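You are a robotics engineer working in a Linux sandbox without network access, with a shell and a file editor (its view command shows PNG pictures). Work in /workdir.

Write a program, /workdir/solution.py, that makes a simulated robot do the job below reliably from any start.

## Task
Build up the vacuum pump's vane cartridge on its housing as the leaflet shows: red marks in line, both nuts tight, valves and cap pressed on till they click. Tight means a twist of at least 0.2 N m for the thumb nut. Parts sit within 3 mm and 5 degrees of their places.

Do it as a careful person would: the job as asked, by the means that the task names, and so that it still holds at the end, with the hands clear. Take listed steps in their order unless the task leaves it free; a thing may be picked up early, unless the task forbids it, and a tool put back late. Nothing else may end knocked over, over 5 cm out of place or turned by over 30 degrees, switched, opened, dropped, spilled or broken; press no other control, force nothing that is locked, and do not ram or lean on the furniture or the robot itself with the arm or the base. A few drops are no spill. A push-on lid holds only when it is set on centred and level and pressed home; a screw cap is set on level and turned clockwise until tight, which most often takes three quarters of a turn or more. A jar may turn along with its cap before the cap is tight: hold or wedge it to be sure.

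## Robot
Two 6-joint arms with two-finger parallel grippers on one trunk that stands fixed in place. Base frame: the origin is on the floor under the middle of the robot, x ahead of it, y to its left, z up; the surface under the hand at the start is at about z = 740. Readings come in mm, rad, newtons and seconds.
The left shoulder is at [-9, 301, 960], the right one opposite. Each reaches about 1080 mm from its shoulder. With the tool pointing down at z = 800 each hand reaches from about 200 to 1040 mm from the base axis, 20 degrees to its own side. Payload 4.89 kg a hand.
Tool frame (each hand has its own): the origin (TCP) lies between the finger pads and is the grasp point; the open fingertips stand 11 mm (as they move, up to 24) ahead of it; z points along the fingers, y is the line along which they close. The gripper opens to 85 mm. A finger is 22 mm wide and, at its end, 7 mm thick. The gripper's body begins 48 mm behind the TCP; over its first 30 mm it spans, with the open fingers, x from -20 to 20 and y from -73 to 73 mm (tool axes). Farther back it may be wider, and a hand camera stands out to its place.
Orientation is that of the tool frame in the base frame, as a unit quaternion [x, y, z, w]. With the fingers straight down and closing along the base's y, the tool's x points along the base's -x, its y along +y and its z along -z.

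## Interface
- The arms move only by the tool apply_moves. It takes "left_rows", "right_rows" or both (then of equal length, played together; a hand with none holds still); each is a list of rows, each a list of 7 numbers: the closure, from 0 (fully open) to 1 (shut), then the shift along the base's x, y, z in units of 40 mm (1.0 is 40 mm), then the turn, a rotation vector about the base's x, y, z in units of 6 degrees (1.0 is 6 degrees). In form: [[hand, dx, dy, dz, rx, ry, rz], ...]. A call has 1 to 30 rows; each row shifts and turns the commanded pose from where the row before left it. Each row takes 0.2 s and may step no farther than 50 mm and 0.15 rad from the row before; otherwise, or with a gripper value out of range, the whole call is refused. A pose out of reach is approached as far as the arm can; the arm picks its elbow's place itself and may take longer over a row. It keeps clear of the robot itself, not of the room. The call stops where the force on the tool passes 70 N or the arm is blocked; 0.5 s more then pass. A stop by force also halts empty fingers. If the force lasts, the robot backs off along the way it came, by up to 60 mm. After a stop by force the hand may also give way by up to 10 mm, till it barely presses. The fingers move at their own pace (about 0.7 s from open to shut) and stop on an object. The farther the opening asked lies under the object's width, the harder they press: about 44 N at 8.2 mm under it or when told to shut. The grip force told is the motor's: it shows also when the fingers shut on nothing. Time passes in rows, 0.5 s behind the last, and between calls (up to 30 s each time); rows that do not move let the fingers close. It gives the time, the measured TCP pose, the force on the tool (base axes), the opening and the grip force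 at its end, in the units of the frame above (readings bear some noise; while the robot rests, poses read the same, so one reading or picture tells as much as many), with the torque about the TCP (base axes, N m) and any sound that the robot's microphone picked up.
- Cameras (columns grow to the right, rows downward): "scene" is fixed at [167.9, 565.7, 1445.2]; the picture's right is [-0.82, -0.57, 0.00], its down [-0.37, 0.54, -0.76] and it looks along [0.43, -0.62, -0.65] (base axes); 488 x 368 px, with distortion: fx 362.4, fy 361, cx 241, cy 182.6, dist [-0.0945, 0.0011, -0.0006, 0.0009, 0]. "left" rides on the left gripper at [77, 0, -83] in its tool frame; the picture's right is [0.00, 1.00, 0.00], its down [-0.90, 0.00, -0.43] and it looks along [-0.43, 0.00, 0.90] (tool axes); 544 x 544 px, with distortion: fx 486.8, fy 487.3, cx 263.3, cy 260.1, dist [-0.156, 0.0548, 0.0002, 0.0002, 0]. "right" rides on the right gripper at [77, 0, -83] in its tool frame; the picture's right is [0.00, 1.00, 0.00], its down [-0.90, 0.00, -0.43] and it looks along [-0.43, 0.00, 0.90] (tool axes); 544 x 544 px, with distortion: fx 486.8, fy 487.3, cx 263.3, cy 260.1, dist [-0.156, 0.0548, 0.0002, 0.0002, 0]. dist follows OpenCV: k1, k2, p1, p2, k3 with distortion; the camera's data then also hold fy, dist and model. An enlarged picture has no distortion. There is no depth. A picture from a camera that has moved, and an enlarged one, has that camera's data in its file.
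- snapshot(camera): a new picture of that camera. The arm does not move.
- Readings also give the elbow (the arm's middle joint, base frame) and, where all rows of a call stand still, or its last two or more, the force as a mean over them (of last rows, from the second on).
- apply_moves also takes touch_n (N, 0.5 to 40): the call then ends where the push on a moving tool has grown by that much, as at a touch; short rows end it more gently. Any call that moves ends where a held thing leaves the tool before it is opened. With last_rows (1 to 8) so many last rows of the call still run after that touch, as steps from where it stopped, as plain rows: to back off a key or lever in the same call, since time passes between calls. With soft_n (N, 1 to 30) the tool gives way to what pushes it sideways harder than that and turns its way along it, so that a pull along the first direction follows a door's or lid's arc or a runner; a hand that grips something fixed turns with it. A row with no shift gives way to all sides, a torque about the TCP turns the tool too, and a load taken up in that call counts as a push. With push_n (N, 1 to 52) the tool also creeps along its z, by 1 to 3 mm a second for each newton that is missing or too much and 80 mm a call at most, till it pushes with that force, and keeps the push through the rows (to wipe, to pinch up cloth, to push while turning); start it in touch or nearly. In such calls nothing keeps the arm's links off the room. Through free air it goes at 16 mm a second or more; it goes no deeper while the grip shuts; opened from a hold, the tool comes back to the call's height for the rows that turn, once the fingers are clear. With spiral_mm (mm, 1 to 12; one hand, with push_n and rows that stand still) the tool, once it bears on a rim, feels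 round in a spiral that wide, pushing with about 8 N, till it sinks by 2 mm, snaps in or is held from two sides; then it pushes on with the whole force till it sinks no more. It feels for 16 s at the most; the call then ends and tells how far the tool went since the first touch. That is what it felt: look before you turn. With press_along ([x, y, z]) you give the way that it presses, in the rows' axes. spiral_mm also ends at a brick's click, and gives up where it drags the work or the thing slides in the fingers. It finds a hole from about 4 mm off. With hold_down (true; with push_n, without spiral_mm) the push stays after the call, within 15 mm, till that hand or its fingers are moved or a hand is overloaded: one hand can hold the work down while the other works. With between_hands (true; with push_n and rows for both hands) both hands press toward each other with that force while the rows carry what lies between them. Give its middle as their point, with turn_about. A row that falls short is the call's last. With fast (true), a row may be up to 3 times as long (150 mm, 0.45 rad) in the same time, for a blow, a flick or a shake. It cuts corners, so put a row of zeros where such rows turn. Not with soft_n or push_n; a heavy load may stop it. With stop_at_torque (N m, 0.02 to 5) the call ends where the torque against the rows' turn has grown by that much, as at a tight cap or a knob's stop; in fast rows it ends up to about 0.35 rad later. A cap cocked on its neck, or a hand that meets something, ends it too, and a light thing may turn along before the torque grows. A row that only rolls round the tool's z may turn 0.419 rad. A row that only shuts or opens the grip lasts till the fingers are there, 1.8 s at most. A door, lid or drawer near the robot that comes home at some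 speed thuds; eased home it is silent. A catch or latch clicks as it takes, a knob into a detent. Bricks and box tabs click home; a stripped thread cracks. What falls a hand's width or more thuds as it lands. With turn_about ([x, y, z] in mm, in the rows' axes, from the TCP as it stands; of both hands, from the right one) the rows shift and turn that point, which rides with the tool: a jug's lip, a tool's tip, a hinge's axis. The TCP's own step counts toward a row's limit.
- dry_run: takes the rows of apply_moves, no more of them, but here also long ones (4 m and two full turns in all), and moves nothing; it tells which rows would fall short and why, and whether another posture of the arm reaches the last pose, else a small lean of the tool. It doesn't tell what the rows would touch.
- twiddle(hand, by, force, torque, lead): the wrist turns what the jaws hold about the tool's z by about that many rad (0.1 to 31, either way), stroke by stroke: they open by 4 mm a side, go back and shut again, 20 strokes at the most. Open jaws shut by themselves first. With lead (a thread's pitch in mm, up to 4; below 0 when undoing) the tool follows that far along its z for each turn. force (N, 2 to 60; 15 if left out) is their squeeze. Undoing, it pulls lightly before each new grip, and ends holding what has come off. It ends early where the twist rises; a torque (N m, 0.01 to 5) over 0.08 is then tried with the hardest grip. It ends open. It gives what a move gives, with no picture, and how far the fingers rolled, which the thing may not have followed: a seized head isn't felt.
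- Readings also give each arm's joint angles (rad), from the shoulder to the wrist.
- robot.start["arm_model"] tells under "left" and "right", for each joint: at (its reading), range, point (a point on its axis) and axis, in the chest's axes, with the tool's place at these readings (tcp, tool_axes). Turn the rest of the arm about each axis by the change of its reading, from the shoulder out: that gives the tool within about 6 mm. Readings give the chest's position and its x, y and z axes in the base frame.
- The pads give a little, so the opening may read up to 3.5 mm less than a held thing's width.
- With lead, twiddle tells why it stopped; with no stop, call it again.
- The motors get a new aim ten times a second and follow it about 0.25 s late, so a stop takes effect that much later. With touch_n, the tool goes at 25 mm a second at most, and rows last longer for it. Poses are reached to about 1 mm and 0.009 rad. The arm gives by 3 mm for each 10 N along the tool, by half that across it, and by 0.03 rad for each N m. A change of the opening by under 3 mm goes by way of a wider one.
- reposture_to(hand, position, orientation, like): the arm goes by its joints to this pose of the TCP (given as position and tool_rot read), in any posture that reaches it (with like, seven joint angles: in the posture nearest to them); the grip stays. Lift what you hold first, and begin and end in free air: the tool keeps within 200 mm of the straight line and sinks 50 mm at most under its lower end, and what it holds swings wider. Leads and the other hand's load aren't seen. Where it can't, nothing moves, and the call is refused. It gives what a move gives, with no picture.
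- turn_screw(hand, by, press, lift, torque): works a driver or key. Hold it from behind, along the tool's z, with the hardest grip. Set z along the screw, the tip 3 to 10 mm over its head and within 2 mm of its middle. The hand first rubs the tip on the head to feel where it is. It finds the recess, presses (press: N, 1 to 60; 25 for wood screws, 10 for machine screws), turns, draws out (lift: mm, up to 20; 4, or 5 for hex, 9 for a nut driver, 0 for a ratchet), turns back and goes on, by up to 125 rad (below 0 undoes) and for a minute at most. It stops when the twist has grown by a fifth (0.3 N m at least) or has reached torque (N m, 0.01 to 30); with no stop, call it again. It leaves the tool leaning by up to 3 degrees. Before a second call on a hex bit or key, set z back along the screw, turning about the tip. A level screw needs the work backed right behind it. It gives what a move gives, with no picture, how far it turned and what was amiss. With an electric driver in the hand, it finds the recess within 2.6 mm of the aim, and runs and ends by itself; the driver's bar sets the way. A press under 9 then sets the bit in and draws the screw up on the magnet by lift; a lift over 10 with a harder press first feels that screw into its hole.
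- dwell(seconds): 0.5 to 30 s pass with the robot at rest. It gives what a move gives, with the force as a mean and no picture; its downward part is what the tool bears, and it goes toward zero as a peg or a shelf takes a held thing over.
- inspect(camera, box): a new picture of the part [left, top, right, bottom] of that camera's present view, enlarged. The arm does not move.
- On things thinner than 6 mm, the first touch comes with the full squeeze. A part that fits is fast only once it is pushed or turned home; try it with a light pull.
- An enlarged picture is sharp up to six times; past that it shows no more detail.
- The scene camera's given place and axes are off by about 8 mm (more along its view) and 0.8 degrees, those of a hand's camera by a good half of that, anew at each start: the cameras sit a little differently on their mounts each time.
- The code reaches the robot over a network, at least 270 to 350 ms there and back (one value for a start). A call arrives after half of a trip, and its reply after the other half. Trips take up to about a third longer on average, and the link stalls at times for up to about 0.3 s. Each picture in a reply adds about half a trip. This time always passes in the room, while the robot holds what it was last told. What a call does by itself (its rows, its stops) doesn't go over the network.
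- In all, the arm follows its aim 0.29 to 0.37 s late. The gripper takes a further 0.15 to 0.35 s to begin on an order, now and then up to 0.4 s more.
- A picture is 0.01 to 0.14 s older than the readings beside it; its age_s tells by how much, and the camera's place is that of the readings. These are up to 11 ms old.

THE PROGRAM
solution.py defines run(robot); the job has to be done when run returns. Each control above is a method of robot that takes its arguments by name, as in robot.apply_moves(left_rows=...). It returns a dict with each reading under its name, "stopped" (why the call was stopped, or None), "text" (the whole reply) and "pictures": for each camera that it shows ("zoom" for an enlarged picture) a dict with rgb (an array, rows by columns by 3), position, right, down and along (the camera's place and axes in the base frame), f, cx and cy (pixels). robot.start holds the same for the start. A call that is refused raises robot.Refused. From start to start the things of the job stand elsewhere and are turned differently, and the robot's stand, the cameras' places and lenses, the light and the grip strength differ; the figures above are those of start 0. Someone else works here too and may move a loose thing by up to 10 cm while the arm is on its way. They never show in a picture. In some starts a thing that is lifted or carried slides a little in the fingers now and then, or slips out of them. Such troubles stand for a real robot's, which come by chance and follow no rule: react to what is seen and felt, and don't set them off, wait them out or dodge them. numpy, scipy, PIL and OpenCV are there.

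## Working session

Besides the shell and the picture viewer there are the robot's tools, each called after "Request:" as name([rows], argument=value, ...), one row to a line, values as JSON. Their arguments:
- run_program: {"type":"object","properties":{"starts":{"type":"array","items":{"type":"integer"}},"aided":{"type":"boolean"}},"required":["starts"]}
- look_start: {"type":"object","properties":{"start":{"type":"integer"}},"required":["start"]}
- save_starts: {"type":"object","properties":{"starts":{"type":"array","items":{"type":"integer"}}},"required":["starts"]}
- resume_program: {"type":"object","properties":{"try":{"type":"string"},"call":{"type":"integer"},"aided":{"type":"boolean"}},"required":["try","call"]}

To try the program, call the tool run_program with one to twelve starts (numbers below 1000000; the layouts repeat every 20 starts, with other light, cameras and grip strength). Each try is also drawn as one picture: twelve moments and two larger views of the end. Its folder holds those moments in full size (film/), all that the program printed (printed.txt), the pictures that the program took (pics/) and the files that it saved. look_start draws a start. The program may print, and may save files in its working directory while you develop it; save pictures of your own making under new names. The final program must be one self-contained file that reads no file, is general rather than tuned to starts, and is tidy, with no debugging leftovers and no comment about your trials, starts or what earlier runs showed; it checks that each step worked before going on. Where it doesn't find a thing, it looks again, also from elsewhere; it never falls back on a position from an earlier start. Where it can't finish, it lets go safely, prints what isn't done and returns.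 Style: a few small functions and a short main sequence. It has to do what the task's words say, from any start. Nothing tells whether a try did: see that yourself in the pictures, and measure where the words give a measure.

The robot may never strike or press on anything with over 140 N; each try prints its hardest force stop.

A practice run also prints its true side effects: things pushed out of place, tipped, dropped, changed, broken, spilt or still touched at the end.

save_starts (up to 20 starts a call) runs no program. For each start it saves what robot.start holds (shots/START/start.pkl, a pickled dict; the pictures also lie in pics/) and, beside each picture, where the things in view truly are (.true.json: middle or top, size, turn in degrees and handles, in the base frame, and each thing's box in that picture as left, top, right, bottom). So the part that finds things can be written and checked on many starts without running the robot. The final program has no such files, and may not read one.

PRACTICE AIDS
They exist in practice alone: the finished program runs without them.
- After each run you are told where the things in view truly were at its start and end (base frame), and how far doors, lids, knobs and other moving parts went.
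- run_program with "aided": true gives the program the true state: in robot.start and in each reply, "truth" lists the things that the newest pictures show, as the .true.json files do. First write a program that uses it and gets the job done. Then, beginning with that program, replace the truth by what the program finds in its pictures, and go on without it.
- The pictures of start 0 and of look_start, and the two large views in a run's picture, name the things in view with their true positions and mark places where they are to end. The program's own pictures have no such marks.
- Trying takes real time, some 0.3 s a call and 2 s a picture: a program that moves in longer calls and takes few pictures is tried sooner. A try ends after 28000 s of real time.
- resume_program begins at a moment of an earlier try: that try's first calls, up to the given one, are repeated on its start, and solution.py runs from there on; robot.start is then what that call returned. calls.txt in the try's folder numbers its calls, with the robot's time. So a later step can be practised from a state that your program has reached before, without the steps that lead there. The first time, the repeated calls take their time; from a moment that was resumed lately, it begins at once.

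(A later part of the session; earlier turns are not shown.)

Request:
run_program(starts=[101,109,118,107,104,102,112,113,115,110,103,100], aided=true)

```text
start 101: the program ran to its end; ended at 1293 s after 422 calls; force stops 0; side effects: none; picture: runs/016_start101/film.png
truly, at the start (base frame, mm): shaft seal middle [511.0, 52.0, 744.0], turned -141.0 degrees; tall rotor middle [698.0, 192.0, 752.0], turned -34.0 degrees; tall stator middle [625.0, 95.0, 752.0], turned 154.0 degrees; tall vane middle [728.0, -206.0, 764.0], turned -90.0 degrees; tall vane middle [728.0, -242.0, 764.0], turned -90.0 degrees; short rotor middle [716.0, 271.0, 748.0], turned -143.0 degrees; short stator middle [600.0, 207.0, 748.0], turned 88.0 degrees; short vane middle [649.0, -221.0, 748.0], turned 38.0 degrees; short vane middle [711.0, -120.0, 760.0], turned 88.0 degrees; middle plate middle [746.0, 75.0, 745.0], turned 77.0 degrees; end cover middle [597.0, -80.0, 749.0], turned -57.0 degrees; dowel pin middle [764.0, -224.0, 794.0], turned -90.0 degrees; spacer collar middle [495.0, 148.0, 745.0], turned 174.0 degrees; dowel pin middle [764.0, -296.0, 794.0], turned -90.0 degrees; spacer collar middle [802.0, -130.0, 745.0], turned -57.0 degrees; thumb nut middle [585.0, -355.0, 747.0], turned -56.0 degrees
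truly, at the end (base frame, mm): tall stator middle [716.0, -60.0, 792.0], turned -90.0 degrees; short stator middle [716.0, -60.0, 822.0], turned -89.0 degrees; middle plate middle [716.0, -60.0, 809.0], turned -90.0 degrees; end cover middle [716.0, -60.0, 839.0], turned -90.0 degrees; dowel pin middle [695.0, -34.0, 810.0], turned -70.0 degrees; spacer collar middle [715.0, -23.0, 847.0], turned 175.0 degrees; dowel pin middle [696.0, -86.0, 810.0], turned -91.0 degrees; spacer collar middle [716.0, -97.0, 847.0], turned -53.0 degrees; thumb nut middle [716.0, -23.0, 859.0], turned -51.0 degrees; exhaust valve middle [735.0, -76.0, 848.0], turned 109.0 degrees; thumb nut middle [716.0, -97.0, 859.0], turned 167.0 degrees; exhaust valve middle [735.0, -42.0, 848.0], turned 3.0 degrees; bearing cap middle [716.0, -60.0, 848.0], turned -80.0 degrees; spreader disc middle [576.0, 400.0, 745.0], turned -90.0 degrees; brass strainer middle [576.0, 495.0, 745.0], turned -90.0 degrees; paper cartridge middle [676.0, 400.0, 766.0], turned -90.0 degrees
90.22 -160.12  740.19] -0.00 right plain direct 
c392 1226s look exhaust valve 12 right [ 690.22 -160.12  740.19] [0.27 0.05 0.  ] 0.97 [v57]
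c395 1232s gripped 14.00 room 6.00 grip [ 6.22  0.   30.2 ] 0 27 slip [ 0.35 -0.16 -0.38] 
c397 1236s in hand 14.00 [-0.07  0.14 -0.04] [-0.13 -0.2   0.01] 0.80 [-0.08  0.14 -0.03] [-0.14 -0.24  0.02] 0.80  [v58]
c398 1239s off by [ 0.17  0.44 -0.13] [-0.23 -0.23 -0.11] 
c399 1241s lowered 1.40 
c400 1243s   ! apply_moves  [('heard', 'snap')] 
c400 1243s pressed 22 872.40 1 
c404 1250s check exhaust valve True [-0.6  -0.05  0.14] 0.00 0.93 [v59] T:[([638.0, 7.0, 746.0], 0)]
c404 1250s rotor [-0.18  0.29] 0.18 
c404 1250s == step 19 exhaust valve 
c406 1257s plan (7, 7, 7, 12) [637.6    6.37 740.19] -0.00 right plain direct 
c408 1264s look exhaust valve 12 right [637.6    6.37 740.19] [0.26 0.5  0.  ] 0.95 [v60]
c411 1269s gripped 13.80 room 5.12 grip [ 7.  -0.  30.2] 0 27 slip [0.59 0.07 0.41] 
c413 1273s in hand 13.80 [-0.24  0.25 -0.4 ] [-0.81 -0.11  0.02] 0.77 [-0.13  0.26 -0.57] [-0.83 -0.11  0.03] 0.77  [v61]
c415 1277s off by [ 0.42  0.48 -0.12] [ 0.   -0.11  0.05] 
c416 1279s lowered 1.00 
c417 1281s   ! apply_moves  [('heard', 'snap')] 
c417 1281s pressed 22 872.50 1 
c421 1288s check exhaust valve True [-0.21  0.19  0.3 ] 0.00 0.94 [v62] T:[([735.0, -76.0, 848.0], 0)]
c421 1288s rotor [-0.18  0.29] 0.18 
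c422 1292s cpu 103.74 
............................................................................................................................................................................................................................................................................................................................................................................................................................................................................................................................................................................................................................................................................................................................................................................................................................................................................................................................................................................................................................................................................................................................................

start 109: the program ran to its end; ended at 1273 s after 422 calls; force stops 0; side effects: none; picture: runs/016_start109/film.png
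truly, at the start (base frame, mm): shaft seal middle [665.0, -187.0, 744.0], turned 128.0 degrees; tall rotor middle [568.0, 283.0, 752.0], turned -25.0 degrees; tall stator middle [599.0, -76.0, 752.0], turned 94.0 degrees; tall vane middle [728.0, -206.0, 764.0], turned -90.0 degrees; tall vane middle [728.0, -242.0, 764.0], turned -90.0 degrees; short rotor middle [522.0, 177.0, 748.0], turned 87.0 degrees; short stator middle [813.0, 293.0, 748.0], turned -142.0 degrees; short vane middle [510.0, -438.0, 748.0], turned -33.0 degrees; short vane middle [678.0, -24.0, 760.0], turned -25.0 degrees; middle plate middle [726.0, 119.0, 745.0], turned -89.0 degrees; end cover middle [484.0, -187.0, 749.0], turned -24.0 degrees; dowel pin middle [764.0, -224.0, 794.0], turned -90.0 degrees; spacer collar middle [474.0, -297.0, 745.0], turned 81.0 degrees; dowel pin middle [764.0, -296.0, 794.0], turned -90.0 degrees; spacer collar middle [683.0, -335.0, 745.0], turned 158.0 degrees; thumb nut middle [856.0, -365.0, 747.0], turned -155.0 degrees
truly, at the end (base frame, mm): tall stator middle [716.0, -60.0, 792.0], turned -90.0 degrees; short stator middle [716.0, -60.0, 822.0], turned -90.0 degrees; middle plate middle [716.0, -60.0, 809.0], turned -90.0 degrees; end cover middle [716.0, -60.0, 839.0], turned -90.0 degrees; dowel pin middle [696.0, -34.0, 810.0], turned -70.0 degrees; spacer collar middle [716.0, -97.0, 847.0], turned 91.0 degrees; dowel pin middle [696.0, -86.0, 810.0], turned -80.0 degrees; spacer collar middle [716.0, -23.0, 847.0], turned 158.0 degrees; thumb nut middle [716.0, -97.0, 859.0], turned -172.0 degrees; exhaust valve middle [735.0, -43.0, 848.0], turned 170.0 degrees; thumb nut middle [716.0, -23.0, 859.0], turned 177.0 degrees; exhaust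 valve middle [735.0, -77.0, 848.0], turned -9.0 degrees; bearing cap middle [716.0, -60.0, 848.0], turned -10.0 degrees; spreader disc middle [576.0, 400.0, 745.0], turned -90.0 degrees; brass strainer middle [576.0, 495.0, 745.0], turned -90.0 degrees; paper cartridge middle [676.0, 400.0, 766.0], turned -90.0 degrees
12) [683.74  22.38 739.58] -0.00 right plain direct 
c390 1206s look exhaust valve 12 right [683.74  22.38 739.58] [0.16 0.68 0.  ] 0.97 [v57]
c393 1211s gripped 14.10 room 5.43 grip [ 7.   0.  30.2] 0 27 slip [0.23 0.13 0.32] 
c395 1216s in hand 14.10 [0.14 0.02 0.1 ] [-0.03 -0.    0.  ] 0.87 [0.12 0.02 0.13] [-0.03 -0.01  0.  ] 0.87  [v58]
c397 1220s off by [-0.53  0.04 -0.42] [-0.23 -0.1   0.03] 
c398 1222s lowered 1.30 
c399 1224s   ! apply_moves  [('heard', 'snap')] 
c399 1224s pressed 22 872.20 1 
c403 1230s check exhaust valve True [ 0.04  0.07 -0.27] 0.00 0.94 [v59] T:[([735.0, -43.0, 848.0], 0)]
c403 1230s rotor [-0.03  0.38] 0.50 
c403 1230s == step 19 exhaust valve 
c405 1237s plan (7, 7, 7, 12) [ 625.98 -165.    739.58] -0.00 right plain direct 
c407 1244s look exhaust valve 12 right [ 625.98 -165.    739.58] [0.55 0.63 0.  ] 0.84 [v60]
c410 1249s gripped 13.50 room 6.00 grip [ 7.  -0.  30.2] 0 27 slip [-0.38 -0.1  -0.38] 
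c412 1252s in hand 13.50 [-0.06  0.09  0.18] [-0.15  0.19  0.02] 0.84 [-0.16  0.07  0.32] [-0.11  0.2   0.11] 0.85  [v61]
c415 1258s off by [ 0.45 -0.07 -0.84] [-0.21 -0.35  0.12] 
c416 1260s lowered 1.10 
c417 1262s   ! apply_moves  [('heard', 'snap')] 
c417 1262s pressed 22 870.30 1 
c421 1268s check exhaust valve True [ 0.01  0.02 -0.34] 0.00 0.86 [v62] T:[([735.0, -43.0, 848.0], 0)]
c421 1268s rotor [-0.03  0.38] 0.50 
c422 1273s cpu 109.05 
............................................................................................................................................................................................................................................................................................................................................................................................................................................................................................................................................................................................................................................................................................................................................................................................................................................................................................................................................................................................................................................................................................................................................

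start 118: the program ran to its end; ended at 2595 s after 977 calls; force stops 0; side effects: none; picture: runs/016_start118/film.png
truly, at the start (base frame, mm): shaft seal middle [578.0, -449.0, 744.0], turned 147.0 degrees; tall rotor middle [683.0, 130.0, 752.0], turned 30.0 degrees; tall stator middle [750.0, 41.0, 752.0], turned 171.0 degrees; tall vane middle [728.0, -256.0, 764.0], turned -90.0 degrees; tall vane middle [728.0, -292.0, 764.0], turned -90.0 degrees; short rotor middle [555.0, 134.0, 748.0], turned 113.0 degrees; short stator middle [483.0, -75.0, 748.0], turned -99.0 degrees; short vane middle [517.0, -194.0, 748.0], turned 174.0 degrees; short vane middle [682.0, -119.0, 760.0], turned -63.0 degrees; middle plate middle [786.0, 277.0, 745.0], turned 7.0 degrees; end cover middle [384.0, -22.0, 749.0], turned 91.0 degrees; dowel pin middle [764.0, -274.0, 794.0], turned -90.0 degrees; spacer collar middle [569.0, -266.0, 745.0], turned 137.0 degrees; dowel pin middle [764.0, -346.0, 794.0], turned -90.0 degrees; spacer collar middle [780.0, -183.0, 745.0], turned -118.0 degrees; thumb nut middle [425.0, -231.0, 747.0], turned 51.0 degrees
truly, at the end (base frame, mm): tall stator middle [717.0, -110.0, 792.0], turned -90.0 degrees; short rotor middle [716.0, -110.0, 822.0], turned 90.0 degrees; short stator middle [716.0, -109.0, 822.0], turned -90.0 degrees; short vane middle [716.0, -94.0, 822.0], turned 90.0 degrees; short vane middle [682.0, -119.0, 760.0], turned -63.0 degrees; middle plate middle [716.0, -109.0, 809.0], turned -90.0 degrees; end cover middle [384.0, -22.0, 749.0], turned 91.0 degrees; dowel pin middle [765.0, -274.0, 794.0], turned -90.0 degrees; spacer collar middle [558.0, -269.0, 745.0], turned 102.0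 degrees; dowel pin middle [764.0, -346.0, 794.0], turned -90.0 degrees; spacer collar middle [780.0, -183.0, 745.0], turned -118.0 degrees; thumb nut middle [425.0, -231.0, 747.0], turned 51.0 degrees; exhaust valve middle [684.0, -226.0, 746.0], turned -117.0 degrees; thumb nut middle [861.0, -404.0, 747.0], turned -4.0 degrees; exhaust valve middle [694.0, -269.0, 746.0], turned 88.0 degrees; bearing cap middle [791.0, -76.0, 746.0], turned 144.0 degrees
6.0, -94.0, 822.0], 0), ([682.0, -119.0, 760.0], 0)]
c960 2524s slot -1.0148742 
c962 2527s search short vane [] [] [v258] T:[([716.0, -94.0, 822.0], 0), ([682.0, -119.0, 760.0], 0)]
c963 2527s search short vane [] [v259] T:[([716.0, -94.0, 822.0], 0), ([682.0, -119.0, 760.0], 0)]
c965 2533s search short vane [] [] [v260] T:[([716.0, -94.0, 822.0], 0), ([682.0, -119.0, 760.0], 0)]
c966 2533s search short vane [] [v261] T:[([716.0, -94.0, 822.0], 0), ([682.0, -119.0, 760.0], 0)]
c968 2541s search short vane [] [[711.0, -179.0, 744.0]] [v262] T:[([716.0, -94.0, 822.0], 0), ([682.0, -119.0, 760.0], 0)]
c970 2541s search short vane [((7.8, 1.95, 0.5, 12.5), array([ 683., -120.,  751.]), 0.77)] [v263] T:[([716.0, -94.0, 822.0], 0), ([682.0, -119.0, 760.0], 0)]
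c976 2560s postures [(59, 0.9, 0), (17, 0.6, 6), (43, 0.74, 0)] 
c976 2560s colour [0.88, 0.0, 0.88] 0.00 
c976 2560s examined short vane [ 682.71 -119.63  757.74] 8 15.60 [ 682.22 -118.79  759.29] 0 0.85 [e976] T:[([716.0, -94.0, 822.0], 0), ([682.0, -119.0, 760.0], 0)]
c976 2560s plan (6.25, 1.95, 0.5, 15.6) [ 682.22 -118.79  751.49] 117.87 right None None 
there is no room to take the short vane
Stopped, as the short vane could not be set in its place. Not done: short vane, end cover, dowel pin, dowel pin, spacer collar, spacer collar, thumb nut, thumb nut, bearing cap, exhaust valve, exhaust valve.
c977 2594s cpu 942.63 
............................................................................................................................................................................................................................................................................................................................................................................................................................................................................................................................................................................................................................................................................................................................................................................................................................................................................................................................................................................................................................................................................................................................................

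start 107: the program ran to its end; ended at 1656 s after 660 calls; force stops 0; side effects: none; picture: runs/016_start107/film.png
truly, at the start (base frame, mm): shaft seal middle [494.0, -38.0, 744.0], turned 122.0 degrees; tall rotor middle [475.0, -147.0, 752.0], turned -75.0 degrees; tall stator middle [602.0, -172.0, 752.0], turned -133.0 degrees; tall vane middle [728.0, -306.0, 764.0], turned -90.0 degrees; tall vane middle [728.0, -342.0, 764.0], turned -90.0 degrees; short rotor middle [843.0, 99.0, 748.0], turned 99.0 degrees; short stator middle [668.0, 6.0, 748.0], turned -109.0 degrees; short vane middle [489.0, -295.0, 748.0], turned 12.0 degrees; short vane middle [813.0, -292.0, 748.0], turned 158.0 degrees; middle plate middle [683.0, 158.0, 745.0], turned 48.0 degrees; end cover middle [465.0, -368.0, 749.0], turned 174.0 degrees; dowel pin middle [764.0, -324.0, 794.0], turned -90.0 degrees; spacer collar middle [786.0, -453.0, 745.0], turned 35.0 degrees; dowel pin middle [764.0, -396.0, 794.0], turned -90.0 degrees; spacer collar middle [754.0, -84.0, 745.0], turned 149.0 degrees; thumb nut middle [729.0, -586.0, 747.0], turned 169.0 degrees
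truly, at the end (base frame, mm): tall rotor middle [716.0, -160.0, 792.0], turned -89.0 degrees; tall stator middle [716.0, -160.0, 792.0], turned -90.0 degrees; short rotor middle [716.0, -160.0, 822.0], turned 90.0 degrees; short stator middle [716.0, -160.0, 822.0], turned -90.0 degrees; short vane middle [716.0, -174.0, 833.0], turned -84.0 degrees; short vane middle [716.0, -146.0, 822.0], turned 90.0 degrees; middle plate middle [716.0, -160.0, 809.0], turned -90.0 degrees; end cover middle [465.0, -368.0, 749.0], turned 174.0 degrees; dowel pin middle [764.0, -324.0, 794.0], turned -90.0 degrees; spacer collar middle [786.0, -453.0, 745.0], turned 35.0 degrees; dowel pin middle [764.0, -396.0, 794.0], turned -90.0 degrees; spacer collar middle [754.0, -84.0, 745.0], turned 149.0 degrees; thumb nut middle [729.0, -586.0, 747.0], turned 169.0 degrees; exhaust valve middle [807.0, -132.0, 746.0], turned 154.0 degrees; thumb nut middle [687.0, -440.0, 747.0], turned -50.0 degrees; exhaust valve middle [589.0, -86.0, 746.0], turned 15.0 degrees
639 1599s search short vane [] [v145] T:[]
c641 1605s search short vane [] [] [v146] T:[]
c643 1608s search short vane [] [] [v147] T:[]
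c644 1608s search short vane [] [v148] T:[]
c646 1613s search short vane [] [] [v149] T:[([716.0, -174.0, 833.0], 44), ([716.0, -146.0, 822.0], 0)]
c647 1613s search short vane [] [v150] T:[([716.0, -174.0, 833.0], 44), ([716.0, -146.0, 822.0], 0)]
c649 1618s search short vane [] [] [v151] T:[([716.0, -174.0, 833.0], 44), ([716.0, -146.0, 822.0], 0)]
c650 1618s search short vane [] [v152] T:[([716.0, -174.0, 833.0], 44), ([716.0, -146.0, 822.0], 0)]
c652 1627s search short vane [] [] [v153] T:[([716.0, -174.0, 833.0], 44), ([716.0, -146.0, 822.0], 0)]
c653 1627s search short vane [((6.25, 1.95, 0.5, 15.6), array([ 714., -147.,  829.]), 0.56)] [v154] T:[([716.0, -174.0, 833.0], 44), ([716.0, -146.0, 822.0], 0)]
c659 1644s postures [(25, 0.59, 0), (11, 0.43, 0), (25, 0.54, 0)] 
c659 1644s colour [0.79, 0.62, 0.88] 0.00 
c659 1644s examined short vane [ 714.16 -146.87  837.07] 8 15.60 [ 714.64 -146.3   837.07] 0 0.54 [e659] T:[([716.0, -174.0, 833.0], 44), ([716.0, -146.0, 822.0], 0)]
the short vane is no longer there
Stopped, as the short vane could not be set in its place. Not done: short vane, end cover, dowel pin, dowel pin, spacer collar, spacer collar, thumb nut, thumb nut, bearing cap, exhaust valve, exhaust valve.
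c660 1656s cpu 417.30 
............................................................................................................................................................................................................................................................................................................................................................................................................................................................................................................................................................................................................................................................................................................................................................................................................................................................................................................................................................................................................................................................................................................................................

start 104: the program ran to its end; ended at 1325 s after 496 calls; force stops 1, the hardest at 77 N; side effects: none; picture: runs/016_start104/film.png
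truly, at the start (base frame, mm): shaft seal middle [606.0, -104.0, 744.0], turned -81.0 degrees; tall rotor middle [726.0, 73.0, 752.0], turned -25.0 degrees; tall stator middle [972.0, 263.0, 752.0], turned 142.0 degrees; tall vane middle [828.0, -206.0, 764.0], turned -90.0 degrees; tall vane middle [828.0, -242.0, 764.0], turned -90.0 degrees; short rotor middle [772.0, 167.0, 748.0], turned -142.0 degrees; short stator middle [578.0, 75.0, 748.0], turned -176.0 degrees; short vane middle [765.0, -126.0, 748.0], turned 140.0 degrees; short vane middle [667.0, -4.0, 748.0], turned -62.0 degrees; middle plate middle [769.0, -201.0, 745.0], turned 87.0 degrees; end cover middle [533.0, -332.0, 749.0], turned -126.0 degrees; dowel pin middle [864.0, -224.0, 794.0], turned -90.0 degrees; spacer collar middle [756.0, -355.0, 745.0], turned 11.0 degrees; dowel pin middle [864.0, -296.0, 794.0], turned -90.0 degrees; spacer collar middle [781.0, -458.0, 745.0], turned -30.0 degrees; thumb nut middle [898.0, -180.0, 747.0], turned 150.0 degrees
truly, at the end (base frame, mm): tall stator middle [816.0, -60.0, 792.0], turned -90.0 degrees; short rotor middle [816.0, -60.0, 822.0], turned -91.0 degrees; short stator middle [816.0, -60.0, 822.0], turned -90.0 degrees; middle plate middle [816.0, -60.0, 809.0], turned -90.0 degrees; end cover middle [816.0, -60.0, 839.0], turned -90.0 degrees; dowel pin middle [795.0, -34.0, 810.0], turned -70.0 degrees; spacer collar middle [816.0, -96.0, 847.0], turned 22.0 degrees; dowel pin middle [796.0, -86.0, 810.0], turned -80.0 degrees; spacer collar middle [816.0, -22.0, 847.0], turned 28.0 degrees; thumb nut middle [816.0, -23.0, 859.0], turned 136.0 degrees; exhaust valve middle [835.0, -43.0, 848.0], turned 81.0 degrees; thumb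 nut middle [816.0, -97.0, 859.0], turned -92.0 degrees; exhaust valve middle [835.0, -77.0, 848.0], turned -156.0 degrees; bearing cap middle [816.0, -60.0, 848.0], turned -27.0 degrees
1257s look exhaust valve 12 right [ 675.05 -210.67  739.6 ] [0.17 0.22 0.  ] 0.97 [v66]
c465 1263s gripped 13.40 room 6.00 grip [ 7.   0.  30.2] 0 27 slip [-0.5  -0.29 -0.61] 
c467 1267s in hand 13.40 [ 0.87  0.14 -0.59] [-0.35 -0.12  0.03] 0.80 [ 1.11  0.17 -0.94] [-0.4  -0.06  0.06] 0.81  [v67]
c472 1274s off by [ 0.57 -0.27 -0.3 ] [0.11 0.   0.08] 
c473 1276s lowered 0.60 
c474 1278s   ! apply_moves  [('heard', 'snap')] 
c474 1278s pressed 22 870.70 1 
c478 1284s check exhaust valve True [ 0.01  0.01 -0.12] 0.00 0.95 [v68] T:[([835.0, -43.0, 848.0], 0), ([692.0, -72.0, 746.0], 0)]
c478 1284s rotor [ 0.04 -0.24] -1.25 
c478 1284s == step 19 exhaust valve 
c480 1291s plan (7, 7, 7, 12) [691.71 -72.37 739.6 ] -0.00 right plain direct 
c482 1297s look exhaust valve 12 right [691.71 -72.37 739.6 ] [0.44 0.17 0.  ] 0.94 [v69]
c485 1302s gripped 13.50 room 6.00 grip [ 7.  -0.  30.2] 0 27 slip [-0.48 -0.17  1.2 ] 
c487 1306s in hand 13.50 [ 0.37  0.1  -0.14] [-0.08  0.17  0.01] 0.82 [ 0.42  0.11 -0.19] [-0.08  0.21  0.02] 0.81  [v70]
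c489 1310s off by [ 0.25 -0.06 -0.21] [ 0.01 -0.11 -0.22] 
c490 1311s lowered 1.60 
c491 1314s   ! apply_moves  [('heard', 'snap')] 
c491 1314s pressed 22 873.40 1 
c495 1319s check exhaust valve True [0.32 0.06 0.14] 0.00 0.95 [v71] T:[([835.0, -43.0, 848.0], 0), ([835.0, -77.0, 848.0], 0)]
c495 1319s rotor [ 0.04 -0.24] -1.25 
c496 1324s cpu 123.57 
............................................................................................................................................................................................................................................................................................................................................................................................................................................................................................................................................................................................................................................................................................................................................................................................................................................................................................................................................................................................................................................................................................................................................

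start 102: the program ran to its end; ended at 1170 s after 418 calls; force stops 0; side effects: none; picture: runs/016_start102/film.png
truly, at the start (base frame, mm): shaft seal middle [635.0, -331.0, 744.0], turned -177.0 degrees; tall rotor middle [634.0, -138.0, 752.0], turned 124.0 degrees; tall stator middle [454.0, 95.0, 752.0], turned -83.0 degrees; tall vane middle [728.0, -206.0, 764.0], turned -90.0 degrees; tall vane middle [728.0, -242.0, 764.0], turned -90.0 degrees; short rotor middle [855.0, 257.0, 748.0], turned -50.0 degrees; short stator middle [740.0, 84.0, 748.0], turned -91.0 degrees; short vane middle [653.0, 63.0, 748.0], turned 81.0 degrees; short vane middle [605.0, -23.0, 748.0], turned -131.0 degrees; middle plate middle [629.0, 232.0, 745.0], turned 0.0 degrees; end cover middle [469.0, -217.0, 749.0], turned -52.0 degrees; dowel pin middle [764.0, -224.0, 794.0], turned -90.0 degrees; spacer collar middle [639.0, 77.0, 745.0], turned -7.0 degrees; dowel pin middle [764.0, -296.0, 794.0], turned -90.0 degrees; spacer collar middle [575.0, -174.0, 745.0], turned 142.0 degrees; thumb nut middle [426.0, -22.0, 747.0], turned 149.0 degrees
truly, at the end (base frame, mm): tall stator middle [716.0, -60.0, 792.0], turned -90.0 degrees; short rotor middle [716.0, -60.0, 822.0], turned -90.0 degrees; short stator middle [716.0, -60.0, 822.0], turned -90.0 degrees; middle plate middle [716.0, -60.0, 809.0], turned -90.0 degrees; end cover middle [716.0, -60.0, 839.0], turned -90.0 degrees; dowel pin middle [696.0, -34.0, 810.0], turned -70.0 degrees; spacer collar middle [715.0, -97.0, 847.0], turned -26.0 degrees; dowel pin middle [695.0, -87.0, 810.0], turned -80.0 degrees; spacer collar middle [717.0, -23.0, 847.0], turned 132.0 degrees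; thumb nut middle [716.0, -97.0, 859.0], turned 96.0 degrees; exhaust valve middle [735.0, -77.0, 848.0], turned -132.0 degrees; thumb nut middle [716.0, -23.0, 859.0], turned 146.0 degrees; exhaust valve middle [735.0, -43.0, 848.0], turned 157.0 degrees; bearing cap middle [716.0, -60.0, 848.0], turned -45.0 degrees; spreader disc middle [576.0, 400.0, 745.0], turned -90.0 degrees; paper cartridge middle [676.0, 400.0, 766.0], turned -90.0 degrees
t valve 
c384 1101s plan (7, 7, 7, 12) [ 586.61 -245.01  739.82] -0.00 right plain direct 
c386 1107s look exhaust valve 12 right [ 586.61 -245.01  739.82] [0.09 0.2  0.  ] 0.96 [v55]
c389 1112s gripped 14.10 room 6.00 grip [ 7.   0.  30.2] 0 27 slip [ 0.48 -0.01 -0.32] 
c391 1116s in hand 14.10 [-0.25 -0.07 -0.4 ] [-0.02 -0.28 -0.04] 0.84 [-0.18 -0.07 -0.52] [-0.02 -0.33 -0.06] 0.84  [v56]
c393 1119s off by [0.22 0.1  0.3 ] [ 0.34 -0.    0.04] 
c394 1121s lowered 1.00 
c395 1123s   ! apply_moves  [('heard', 'snap')] 
c395 1123s pressed 22 871.30 1 
c399 1129s check exhaust valve True [-0.02 -0.28  0.11] 0.00 0.87 [v57] T:[]
c399 1129s rotor [-0.12  0.19] -0.28 
c399 1129s == step 19 exhaust valve 
c401 1136s plan (7, 7, 7, 12) [ 913.84 -312.24  739.82] -0.00 right plain direct 
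c403 1141s look exhaust valve 12 right [ 913.84 -312.24  739.82] [ 0.51 -0.02  0.  ] 0.97 [v58]
c406 1146s gripped 13.60 room 6.00 grip [ 7.  -0.  30.2] 0 27 slip [-0.19  0.16  0.38] 
c408 1151s in hand 13.60 [-0.03 -0.16 -0.97] [ 0.39 -0.05 -0.03] 0.83 [ 0.27 -0.16 -1.44] [ 0.48 -0.01 -0.04] 0.84  [v59]
c411 1156s off by [ 0.44 -0.11  0.07] [-0.   -0.23  0.27] 
c412 1157s lowered -0.20 
c413 1159s   ! apply_moves  [('heard', 'snap')] 
c413 1159s pressed 22 870.60 1 
c417 1165s check exhaust valve True [ 0.05 -0.06 -0.31] 0.00 0.95 [v60] T:[]
c417 1165s rotor [-0.12  0.19] -0.28 
c418 1170s cpu 83.53 
............................................................................................................................................................................................................................................................................................................................................................................................................................................................................................................................................................................................................................................................................................................................................................................................................................................................................................................................................................................................................................................................................................................................................

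start 112: the program ran to its end; ended at 1184 s after 434 calls; force stops 0; side effects: none; picture: runs/016_start112/film.png
truly, at the start (base frame, mm): shaft seal middle [835.0, 160.0, 744.0], turned -50.0 degrees; tall rotor middle [512.0, 6.0, 752.0], turned 94.0 degrees; tall stator middle [690.0, -124.0, 752.0], turned -85.0 degrees; tall vane middle [828.0, -206.0, 764.0], turned -90.0 degrees; tall vane middle [828.0, -242.0, 764.0], turned -90.0 degrees; short rotor middle [695.0, 106.0, 748.0], turned -3.0 degrees; short stator middle [650.0, 262.0, 748.0], turned -102.0 degrees; short vane middle [614.0, -256.0, 748.0], turned -157.0 degrees; short vane middle [943.0, -333.0, 748.0], turned 56.0 degrees; middle plate middle [924.0, 240.0, 745.0], turned 125.0 degrees; end cover middle [528.0, -96.0, 749.0], turned 179.0 degrees; dowel pin middle [864.0, -224.0, 794.0], turned -90.0 degrees; spacer collar middle [609.0, -197.0, 745.0], turned -145.0 degrees; dowel pin middle [864.0, -296.0, 794.0], turned -90.0 degrees; spacer collar middle [622.0, -274.0, 745.0], turned 69.0 degrees; thumb nut middle [687.0, -362.0, 747.0], turned 101.0 degrees
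truly, at the end (base frame, mm): tall stator middle [816.0, -60.0, 792.0], turned -90.0 degrees; short stator middle [816.0, -60.0, 822.0], turned -90.0 degrees; middle plate middle [816.0, -60.0, 809.0], turned -90.0 degrees; end cover middle [816.0, -60.0, 839.0], turned -90.0 degrees; dowel pin middle [795.0, -34.0, 810.0], turned -70.0 degrees; spacer collar middle [816.0, -97.0, 847.0], turned -141.0 degrees; dowel pin middle [795.0, -86.0, 810.0], turned -80.0 degrees; spacer collar middle [816.0, -23.0, 847.0], turned 67.0 degrees; thumb nut middle [816.0, -97.0, 859.0], turned 87.0 degrees; exhaust valve middle [835.0, -77.0, 848.0], turned -165.0 degrees; thumb nut middle [816.0, -23.0, 859.0], turned -75.0 degrees; exhaust valve middle [835.0, -43.0, 848.0], turned -108.0 degrees; bearing cap middle [816.0, -60.0, 848.0], turned 177.0 degrees; spreader disc middle [676.0, 400.0, 745.0], turned -90.0 degrees; brass strainer middle [676.0, 495.0, 745.0], turned -90.0 degrees
-0.48  0.5   0.  ] 0.94 [v57]
c402 1120s gripped 13.60 room 5.68 grip [ 6.22 -0.   30.2 ] 0 27 slip [-0.39  0.53  0.56] 
c404 1125s in hand 13.60 [0.48 0.42 0.19] [-0.73 -0.07  0.04] 0.66 [0.43 0.41 0.24] [-0.73 -0.11  0.07] 0.66  [v58]
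c408 1131s off by [0.3  0.52 0.28] [ 0.23 -0.23 -0.05] 
c409 1133s lowered 5.40 
c410 1140s wiggled [ 0.77 -0.31  0.9 ] [-0.11 -0.11 -0.05] 
c411 1142s   ! apply_moves  [('heard', 'snap')] 
c411 1142s pressed 22 872.70 1 
c415 1148s check exhaust valve True [ 0.19  0.06 -0.02] 0.00 0.80 [v59] T:[([788.0, -258.0, 746.0], 0), ([835.0, -43.0, 848.0], 0)]
c415 1148s rotor [0.18 0.35] 1.48 
c415 1148s == step 19 exhaust valve 
c417 1153s plan (7, 7, 7, 12) [ 786.6  -258.12  740.14] -0.00 right plain direct 
c419 1157s look exhaust valve 12 right [ 786.6  -258.12  740.14] [0.68 0.5  0.  ] 0.98 [v60]
c423 1162s gripped 13.40 room 5.59 grip [ 7.   0.  30.2] 0 27 slip [-0.21  0.14  0.06] 
c425 1166s in hand 13.40 [-0.23  0.2   0.16] [ 0.01 -0.3   0.04] 0.79 [-0.31  0.2   0.27] [ 0.01 -0.37  0.07] 0.79  [v61]
c427 1170s off by [0.44 0.31 0.19] [-0.34 -0.11 -0.05] 
c428 1172s lowered 1.30 
c429 1174s   ! apply_moves  [('heard', 'snap')] 
c429 1174s pressed 22 872.50 1 
c433 1179s check exhaust valve True [ 0.32 -0.02 -0.2 ] 0.00 0.82 [v62] T:[([835.0, -77.0, 848.0], 0), ([835.0, -43.0, 848.0], 0)]
c433 1179s rotor [0.18 0.35] 1.48 
c434 1184s cpu 102.75 
............................................................................................................................................................................................................................................................................................................................................................................................................................................................................................................................................................................................................................................................................................................................................................................................................................................................................................................................................................................................................................................................................................................................................

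start 113: the program ran to its end; ended at 1509 s after 510 calls; force stops 0; side effects: none; picture: runs/016_start113/film.png
truly, at the start (base frame, mm): shaft seal middle [583.0, -128.0, 744.0], turned 73.0 degrees; tall rotor middle [558.0, 255.0, 752.0], turned 13.0 degrees; tall stator middle [503.0, -17.0, 752.0], turned 5.0 degrees; tall vane middle [728.0, -206.0, 764.0], turned -90.0 degrees; tall vane middle [728.0, -242.0, 764.0], turned -90.0 degrees; short rotor middle [676.0, 295.0, 748.0], turned 104.0 degrees; short stator middle [653.0, 126.0, 748.0], turned -65.0 degrees; short vane middle [701.0, 14.0, 748.0], turned 171.0 degrees; short vane middle [499.0, -404.0, 748.0], turned 157.0 degrees; middle plate middle [779.0, 86.0, 745.0], turned 172.0 degrees; end cover middle [555.0, -211.0, 749.0], turned 92.0 degrees; dowel pin middle [764.0, -224.0, 794.0], turned -90.0 degrees; spacer collar middle [789.0, -22.0, 745.0], turned -177.0 degrees; dowel pin middle [764.0, -296.0, 794.0], turned -90.0 degrees; spacer collar middle [773.0, -125.0, 745.0], turned 77.0 degrees; thumb nut middle [687.0, -344.0, 747.0], turned 7.0 degrees
truly, at the end (base frame, mm): tall stator middle [716.0, -60.0, 792.0], turned -90.0 degrees; short rotor middle [716.0, -60.0, 822.0], turned 90.0 degrees; short stator middle [716.0, -60.0, 822.0], turned -90.0 degrees; short vane middle [716.0, -45.0, 822.0], turned -90.0 degrees; middle plate middle [716.0, -60.0, 809.0], turned 90.0 degrees; end cover middle [716.0, -60.0, 839.0], turned -90.0 degrees; dowel pin middle [695.0, -34.0, 810.0], turned -57.0 degrees; spacer collar middle [716.0, -23.0, 847.0], turned 159.0 degrees; dowel pin middle [696.0, -86.0, 810.0], turned -60.0 degrees;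 spacer collar middle [715.0, -97.0, 847.0], turned -84.0 degrees; thumb nut middle [716.0, -97.0, 859.0], turned -14.0 degrees; exhaust valve middle [735.0, -77.0, 848.0], turned 142.0 degrees; thumb nut middle [716.0, -23.0, 859.0], turned -10.0 degrees; exhaust valve middle [735.0, -43.0, 848.0], turned -23.0 degrees; bearing cap middle [716.0, -60.0, 848.0], turned -102.0 degrees; spreader disc middle [576.0, 400.0, 745.0], turned -90.0 degrees
s lowered 0.19 
c476 1438s plan (7, 7, 7, 12) [580.95 -44.76 739.98] -0.00 right plain direct 
c478 1448s look exhaust valve 12 right [580.95 -44.76 739.98] [-0.01  0.35  0.  ] 0.93 [v66]
c481 1453s gripped 13.80 room 6.00 grip [ 7.   0.  30.2] 0 27 slip [-0.05 -0.32  0.22] 
c483 1456s in hand 13.80 [-0.03  0.36  0.04] [-0.79  0.23  0.03] 0.71 [-0.07  0.36  0.11] [-0.78  0.35  0.05] 0.71  [v67]
c484 1459s off by [-0.14 -0.25  0.41] [ 0.    0.11 -0.28] 
c485 1461s lowered 1.10 
c486 1463s   ! apply_moves  [('heard', 'snap')] 
c486 1463s pressed 22 872.50 1 
c490 1470s check exhaust valve True [-0.61 -0.05  0.12] 0.00 0.93 [v68] T:[]
c490 1470s rotor [0.04 0.15] -0.22 
c490 1470s == step 19 exhaust valve 
c492 1475s plan (7, 7, 7, 12) [ 534.05 -131.35  739.98] -0.00 right plain direct 
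c494 1480s look exhaust valve 12 right [ 534.05 -131.35  739.98] [0.44 0.51 0.  ] 0.90 [v69]
c497 1484s gripped 13.90 room 6.00 grip [ 7.  -0.  30.2] 0 27 slip [-0.13  0.57  0.92] 
c499 1488s in hand 13.90 [ 0.07  0.13 -0.32] [ 0.19 -0.41  0.04] 0.79 [ 0.15  0.13 -0.45] [ 0.2  -0.45  0.06] 0.79  [v70]
c503 1495s off by [ 0.22  0.48 -0.51] [ 0.12 -0.11 -0.01] 
c504 1496s lowered 0.90 
c505 1499s   ! apply_moves  [('heard', 'snap')] 
c505 1499s pressed 22 872.90 1 
c509 1504s check exhaust valve True [-0.4   0.04 -0.25] 0.00 0.88 [v71] T:[]
c509 1504s rotor [0.04 0.15] -0.22 
c510 1509s cpu 154.33 
............................................................................................................................................................................................................................................................................................................................................................................................................................................................................................................................................................................................................................................................................................................................................................................................................................................................................................................................................................................................................................................................................................................................................

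start 115: the program ran to its end; ended at 1089 s after 437 calls; force stops 0; side effects: none; picture: runs/016_start115/film.png
truly, at the start (base frame, mm): shaft seal middle [765.0, 15.0, 744.0], turned -20.0 degrees; tall rotor middle [614.0, 44.0, 752.0], turned 30.0 degrees; tall stator middle [696.0, 305.0, 752.0], turned 106.0 degrees; tall vane middle [828.0, -206.0, 764.0], turned -90.0 degrees; tall vane middle [828.0, -242.0, 764.0], turned -90.0 degrees; short rotor middle [516.0, 121.0, 748.0], turned 133.0 degrees; short stator middle [741.0, 175.0, 748.0], turned -38.0 degrees; short vane middle [762.0, -40.0, 748.0], turned -95.0 degrees; short vane middle [902.0, -366.0, 748.0], turned -77.0 degrees; middle plate middle [858.0, 61.0, 745.0], turned -78.0 degrees; end cover middle [646.0, -59.0, 749.0], turned -162.0 degrees; dowel pin middle [864.0, -224.0, 794.0], turned -90.0 degrees; spacer collar middle [958.0, -324.0, 745.0], turned 30.0 degrees; dowel pin middle [864.0, -296.0, 794.0], turned -90.0 degrees; spacer collar middle [724.0, -213.0, 745.0], turned 174.0 degrees; thumb nut middle [784.0, -371.0, 747.0], turned -28.0 degrees
truly, at the end (base frame, mm): tall stator middle [816.0, -60.0, 792.0], turned -90.0 degrees; short rotor middle [816.0, -60.0, 822.0], turned 90.0 degrees; short stator middle [816.0, -60.0, 822.0], turned -90.0 degrees; short vane middle [816.0, -45.0, 833.0], turned -95.0 degrees; short vane middle [902.0, -366.0, 748.0], turned -77.0 degrees; middle plate middle [816.0, -59.0, 809.0], turned -90.0 degrees; end cover middle [646.0, -59.0, 749.0], turned -162.0 degrees; dowel pin middle [864.0, -224.0, 794.0], turned -90.0 degrees; spacer collar middle [958.0, -324.0, 745.0], turned 30.0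 degrees; dowel pin middle [864.0, -296.0, 794.0], turned -90.0 degrees; spacer collar middle [713.0, 61.0, 745.0], turned -113.0 degrees; thumb nut middle [784.0, -371.0, 747.0], turned -28.0 degrees; exhaust valve middle [793.0, -141.0, 746.0], turned 42.0 degrees; thumb nut middle [657.0, -190.0, 747.0], turned -165.0 degrees; exhaust valve middle [884.0, -61.0, 746.0], turned 41.0 degrees; bearing cap middle [699.0, -351.0, 746.0], turned 117.0 degrees
c409 1010s colour [1.0, 0.92, 0.71] 1.00 
c409 1010s examined short vane [710.59  60.2  745.3 ] 8 12.50 [712.91  56.69 743.97] 27 0.80 [e409] T:[([816.0, -45.0, 833.0], 53)]
c409 1010s plan (7.8, 1.95, 0.5, 12.5) [712.87  53.9  738.38] 172.02 right plain (np.float64(-120.0), np.float64(-105.0)) 
c413 1024s gripped 15.30 room 4.59 grip [ 3.35  0.   29.99] 30 28.60 slip [ 0.39 -0.16 -0.9 ] 
c415 1030s in hand 15.30 [-0.68  0.45  0.22] [ 0.12 -0.07 -0.29] 0.39 [-1.28 -0.14 11.03] [ 0.   -1.9   0.23] 0.67 SLID [v46]
c417 1036s lowered -2.40 
c425 1052s postures [(11, 0.44, 0), (11, 0.45, 0), (15, 0.56, 35)] 
c425 1052s colour [1.0, 0.83, 0.54] 1.00 
c425 1052s examined short vane [710.59  60.2  745.3 ] 8 12.50 [712.27  59.1  744.56] 35 0.76 [e425] T:[([816.0, -45.0, 833.0], 53)]
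c425 1052s plan (7.8, 1.95, 0.5, 12.5) [711.96  55.51 739.45] -15.56 right plain (np.float64(-120.0), np.float64(-105.0)) 
c430 1069s gripped 15.50 room 4.08 grip [ 3.35 -0.   29.99] 30 28.60 slip [-0.25  0.66  0.9 ] 
c432 1075s in hand 15.50 [ 0.35 -0.18  0.86] [-0.07  0.04  0.18] 0.38 [ 0.42 -0.1   7.38] [ 0.04 -2.66  0.4 ] 0.68 SLID [v47]
c434 1080s lowered -1.66 
Stopped, as the short vane could not be set in its place. Not done: short vane, short vane, end cover, dowel pin, dowel pin, spacer collar, spacer collar, thumb nut, thumb nut, bearing cap, exhaust valve, exhaust valve.
c437 1089s cpu 191.75 
............................................................................................................................................................................................................................................................................................................................................................................................................................................................................................................................................................................................................................................................................................................................................................................................................................................................................................................................................................................................................................................................................................................................................

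start 110: the program ran to its end; ended at 2218 s after 798 calls; force stops 0; side effects: none; picture: runs/016_start110/film.png
truly, at the start (base frame, mm): shaft seal middle [527.0, -207.0, 744.0], turned -173.0 degrees; tall rotor middle [693.0, 107.0, 752.0], turned 15.0 degrees; tall stator middle [850.0, 228.0, 752.0], turned 177.0 degrees; tall vane middle [728.0, -206.0, 764.0], turned -90.0 degrees; tall vane middle [728.0, -242.0, 764.0], turned -90.0 degrees; short rotor middle [696.0, 300.0, 748.0], turned 7.0 degrees; short stator middle [515.0, 79.0, 748.0], turned -117.0 degrees; short vane middle [583.0, -329.0, 748.0], turned -94.0 degrees; short vane middle [524.0, -299.0, 748.0], turned 67.0 degrees; middle plate middle [785.0, 57.0, 745.0], turned -104.0 degrees; end cover middle [545.0, -105.0, 749.0], turned 65.0 degrees; dowel pin middle [764.0, -224.0, 794.0], turned -90.0 degrees; spacer collar middle [553.0, -353.0, 745.0], turned 164.0 degrees; dowel pin middle [764.0, -296.0, 794.0], turned -90.0 degrees; spacer collar middle [662.0, -71.0, 745.0], turned 145.0 degrees; thumb nut middle [786.0, -52.0, 747.0], turned -35.0 degrees
truly, at the end (base frame, mm): tall stator middle [716.0, -60.0, 792.0], turned -90.0 degrees; short rotor middle [716.0, -60.0, 822.0], turned 92.0 degrees; short stator middle [716.0, -59.0, 822.0], turned -90.0 degrees; short vane middle [597.0, 16.0, 748.0], turned -150.0 degrees; middle plate middle [716.0, -60.0, 809.0], turned -90.0 degrees; end cover middle [545.0, -105.0, 749.0], turned 65.0 degrees; spacer collar middle [553.0, -353.0, 745.0], turned 164.0 degrees; spacer collar middle [662.0, -71.0, 745.0], turned 145.0 degrees; thumb nut middle [786.0, -52.0, 747.0], turned -35.0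 degrees; exhaust valve middle [896.0, -298.0, 746.0], turned 64.0 degrees; thumb nut middle [506.0, -385.0, 747.0], turned 172.0 degrees; exhaust valve middle [684.0, -222.0, 746.0], turned -5.0 degrees; bearing cap middle [633.0, -294.0, 746.0], turned -178.0 degrees; spreader disc middle [576.0, 400.0, 745.0], turned -90.0 degrees; paper cartridge middle [676.0, 400.0, 766.0], turned -90.0 degrees; filter lid middle [676.0, 495.0, 754.0], turned 90.0 degrees
-0.39] 
c770 2119s lowered 5.60 
c771 2126s wiggled [-0.59 -0.32  5.4 ] [-0.24 -0.08 -0.31] 
c772 2133s wiggled [0.41 0.08 5.4 ] [-0.24 -0.08 -0.15] 
c773 2139s wiggled [0.61 0.18 5.3 ] [-0.08 -0.41 -0.31] 
c776 2142s in hand 4.10 [-0.64  0.72 -0.03] [ 0.13 -0.46 -0.4 ] 0.66 [-0.62  0.69  5.17] [ 0.22  9.35 -1.43] 0.75  [v90]
c777 2146s off by [0.08 0.15 1.18] [ 0.32 -0.16 -0.31] 
c778 2148s lowered 5.40 
c779 2155s wiggled [-0.69  0.08  5.2 ] [ 0.08 -0.24 -0.31] 
c780 2162s wiggled [0.31 0.18 5.3 ] [ 0.24 -0.41 -0.31] 
c781 2168s wiggled [ 0.01 -0.12  5.3 ] [ 0.24 -0.08  0.01] 
c784 2171s in hand 4.10 [-0.65  0.71  0.  ] [ 0.1  -0.22 -0.87] 0.67 [-0.39  0.69  4.69] [ 0.18  8.73 -1.45] 0.73  [v91]
c786 2176s off by [-0.39 -0.43  0.19] [ 0.16 -0.    0.01] 
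c787 2178s lowered 5.40 
c788 2185s wiggled [-0.79  0.68  5.3 ] [ 0.16 -0.16  0.01] 
c789 2192s wiggled [ 0.41 -0.12  5.3 ] [ 0.24  0.24 -0.15] 
c790 2198s wiggled [0.11 0.38 5.2 ] [-0.16  0.   -0.07] 
the short vane will not go into its place
Stopped, as the short vane could not be set in its place. Not done: short vane, short vane, end cover, dowel pin, dowel pin, spacer collar, spacer collar, thumb nut, thumb nut, bearing cap, exhaust valve, exhaust valve.
c793 2205s in hand 4.10 [-0.62  0.72 -0.07] [ 0.13 -0.46 -0.37] 0.63 [-5.64  0.78  7.29] [-0.07 -1.23 -0.51] 0.71  [v92]
c795 2211s lowered 0.20 
c798 2218s cpu 192.39 
............................................................................................................................................................................................................................................................................................................................................................................................................................................................................................................................................................................................................................................................................................................................................................................................................................................................................................................................................................................................................................................................................................................................................

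start 103: the program ran to its end; ended at 1397 s after 480 calls; force stops 0; side effects: none; picture: runs/016_start103/film.png
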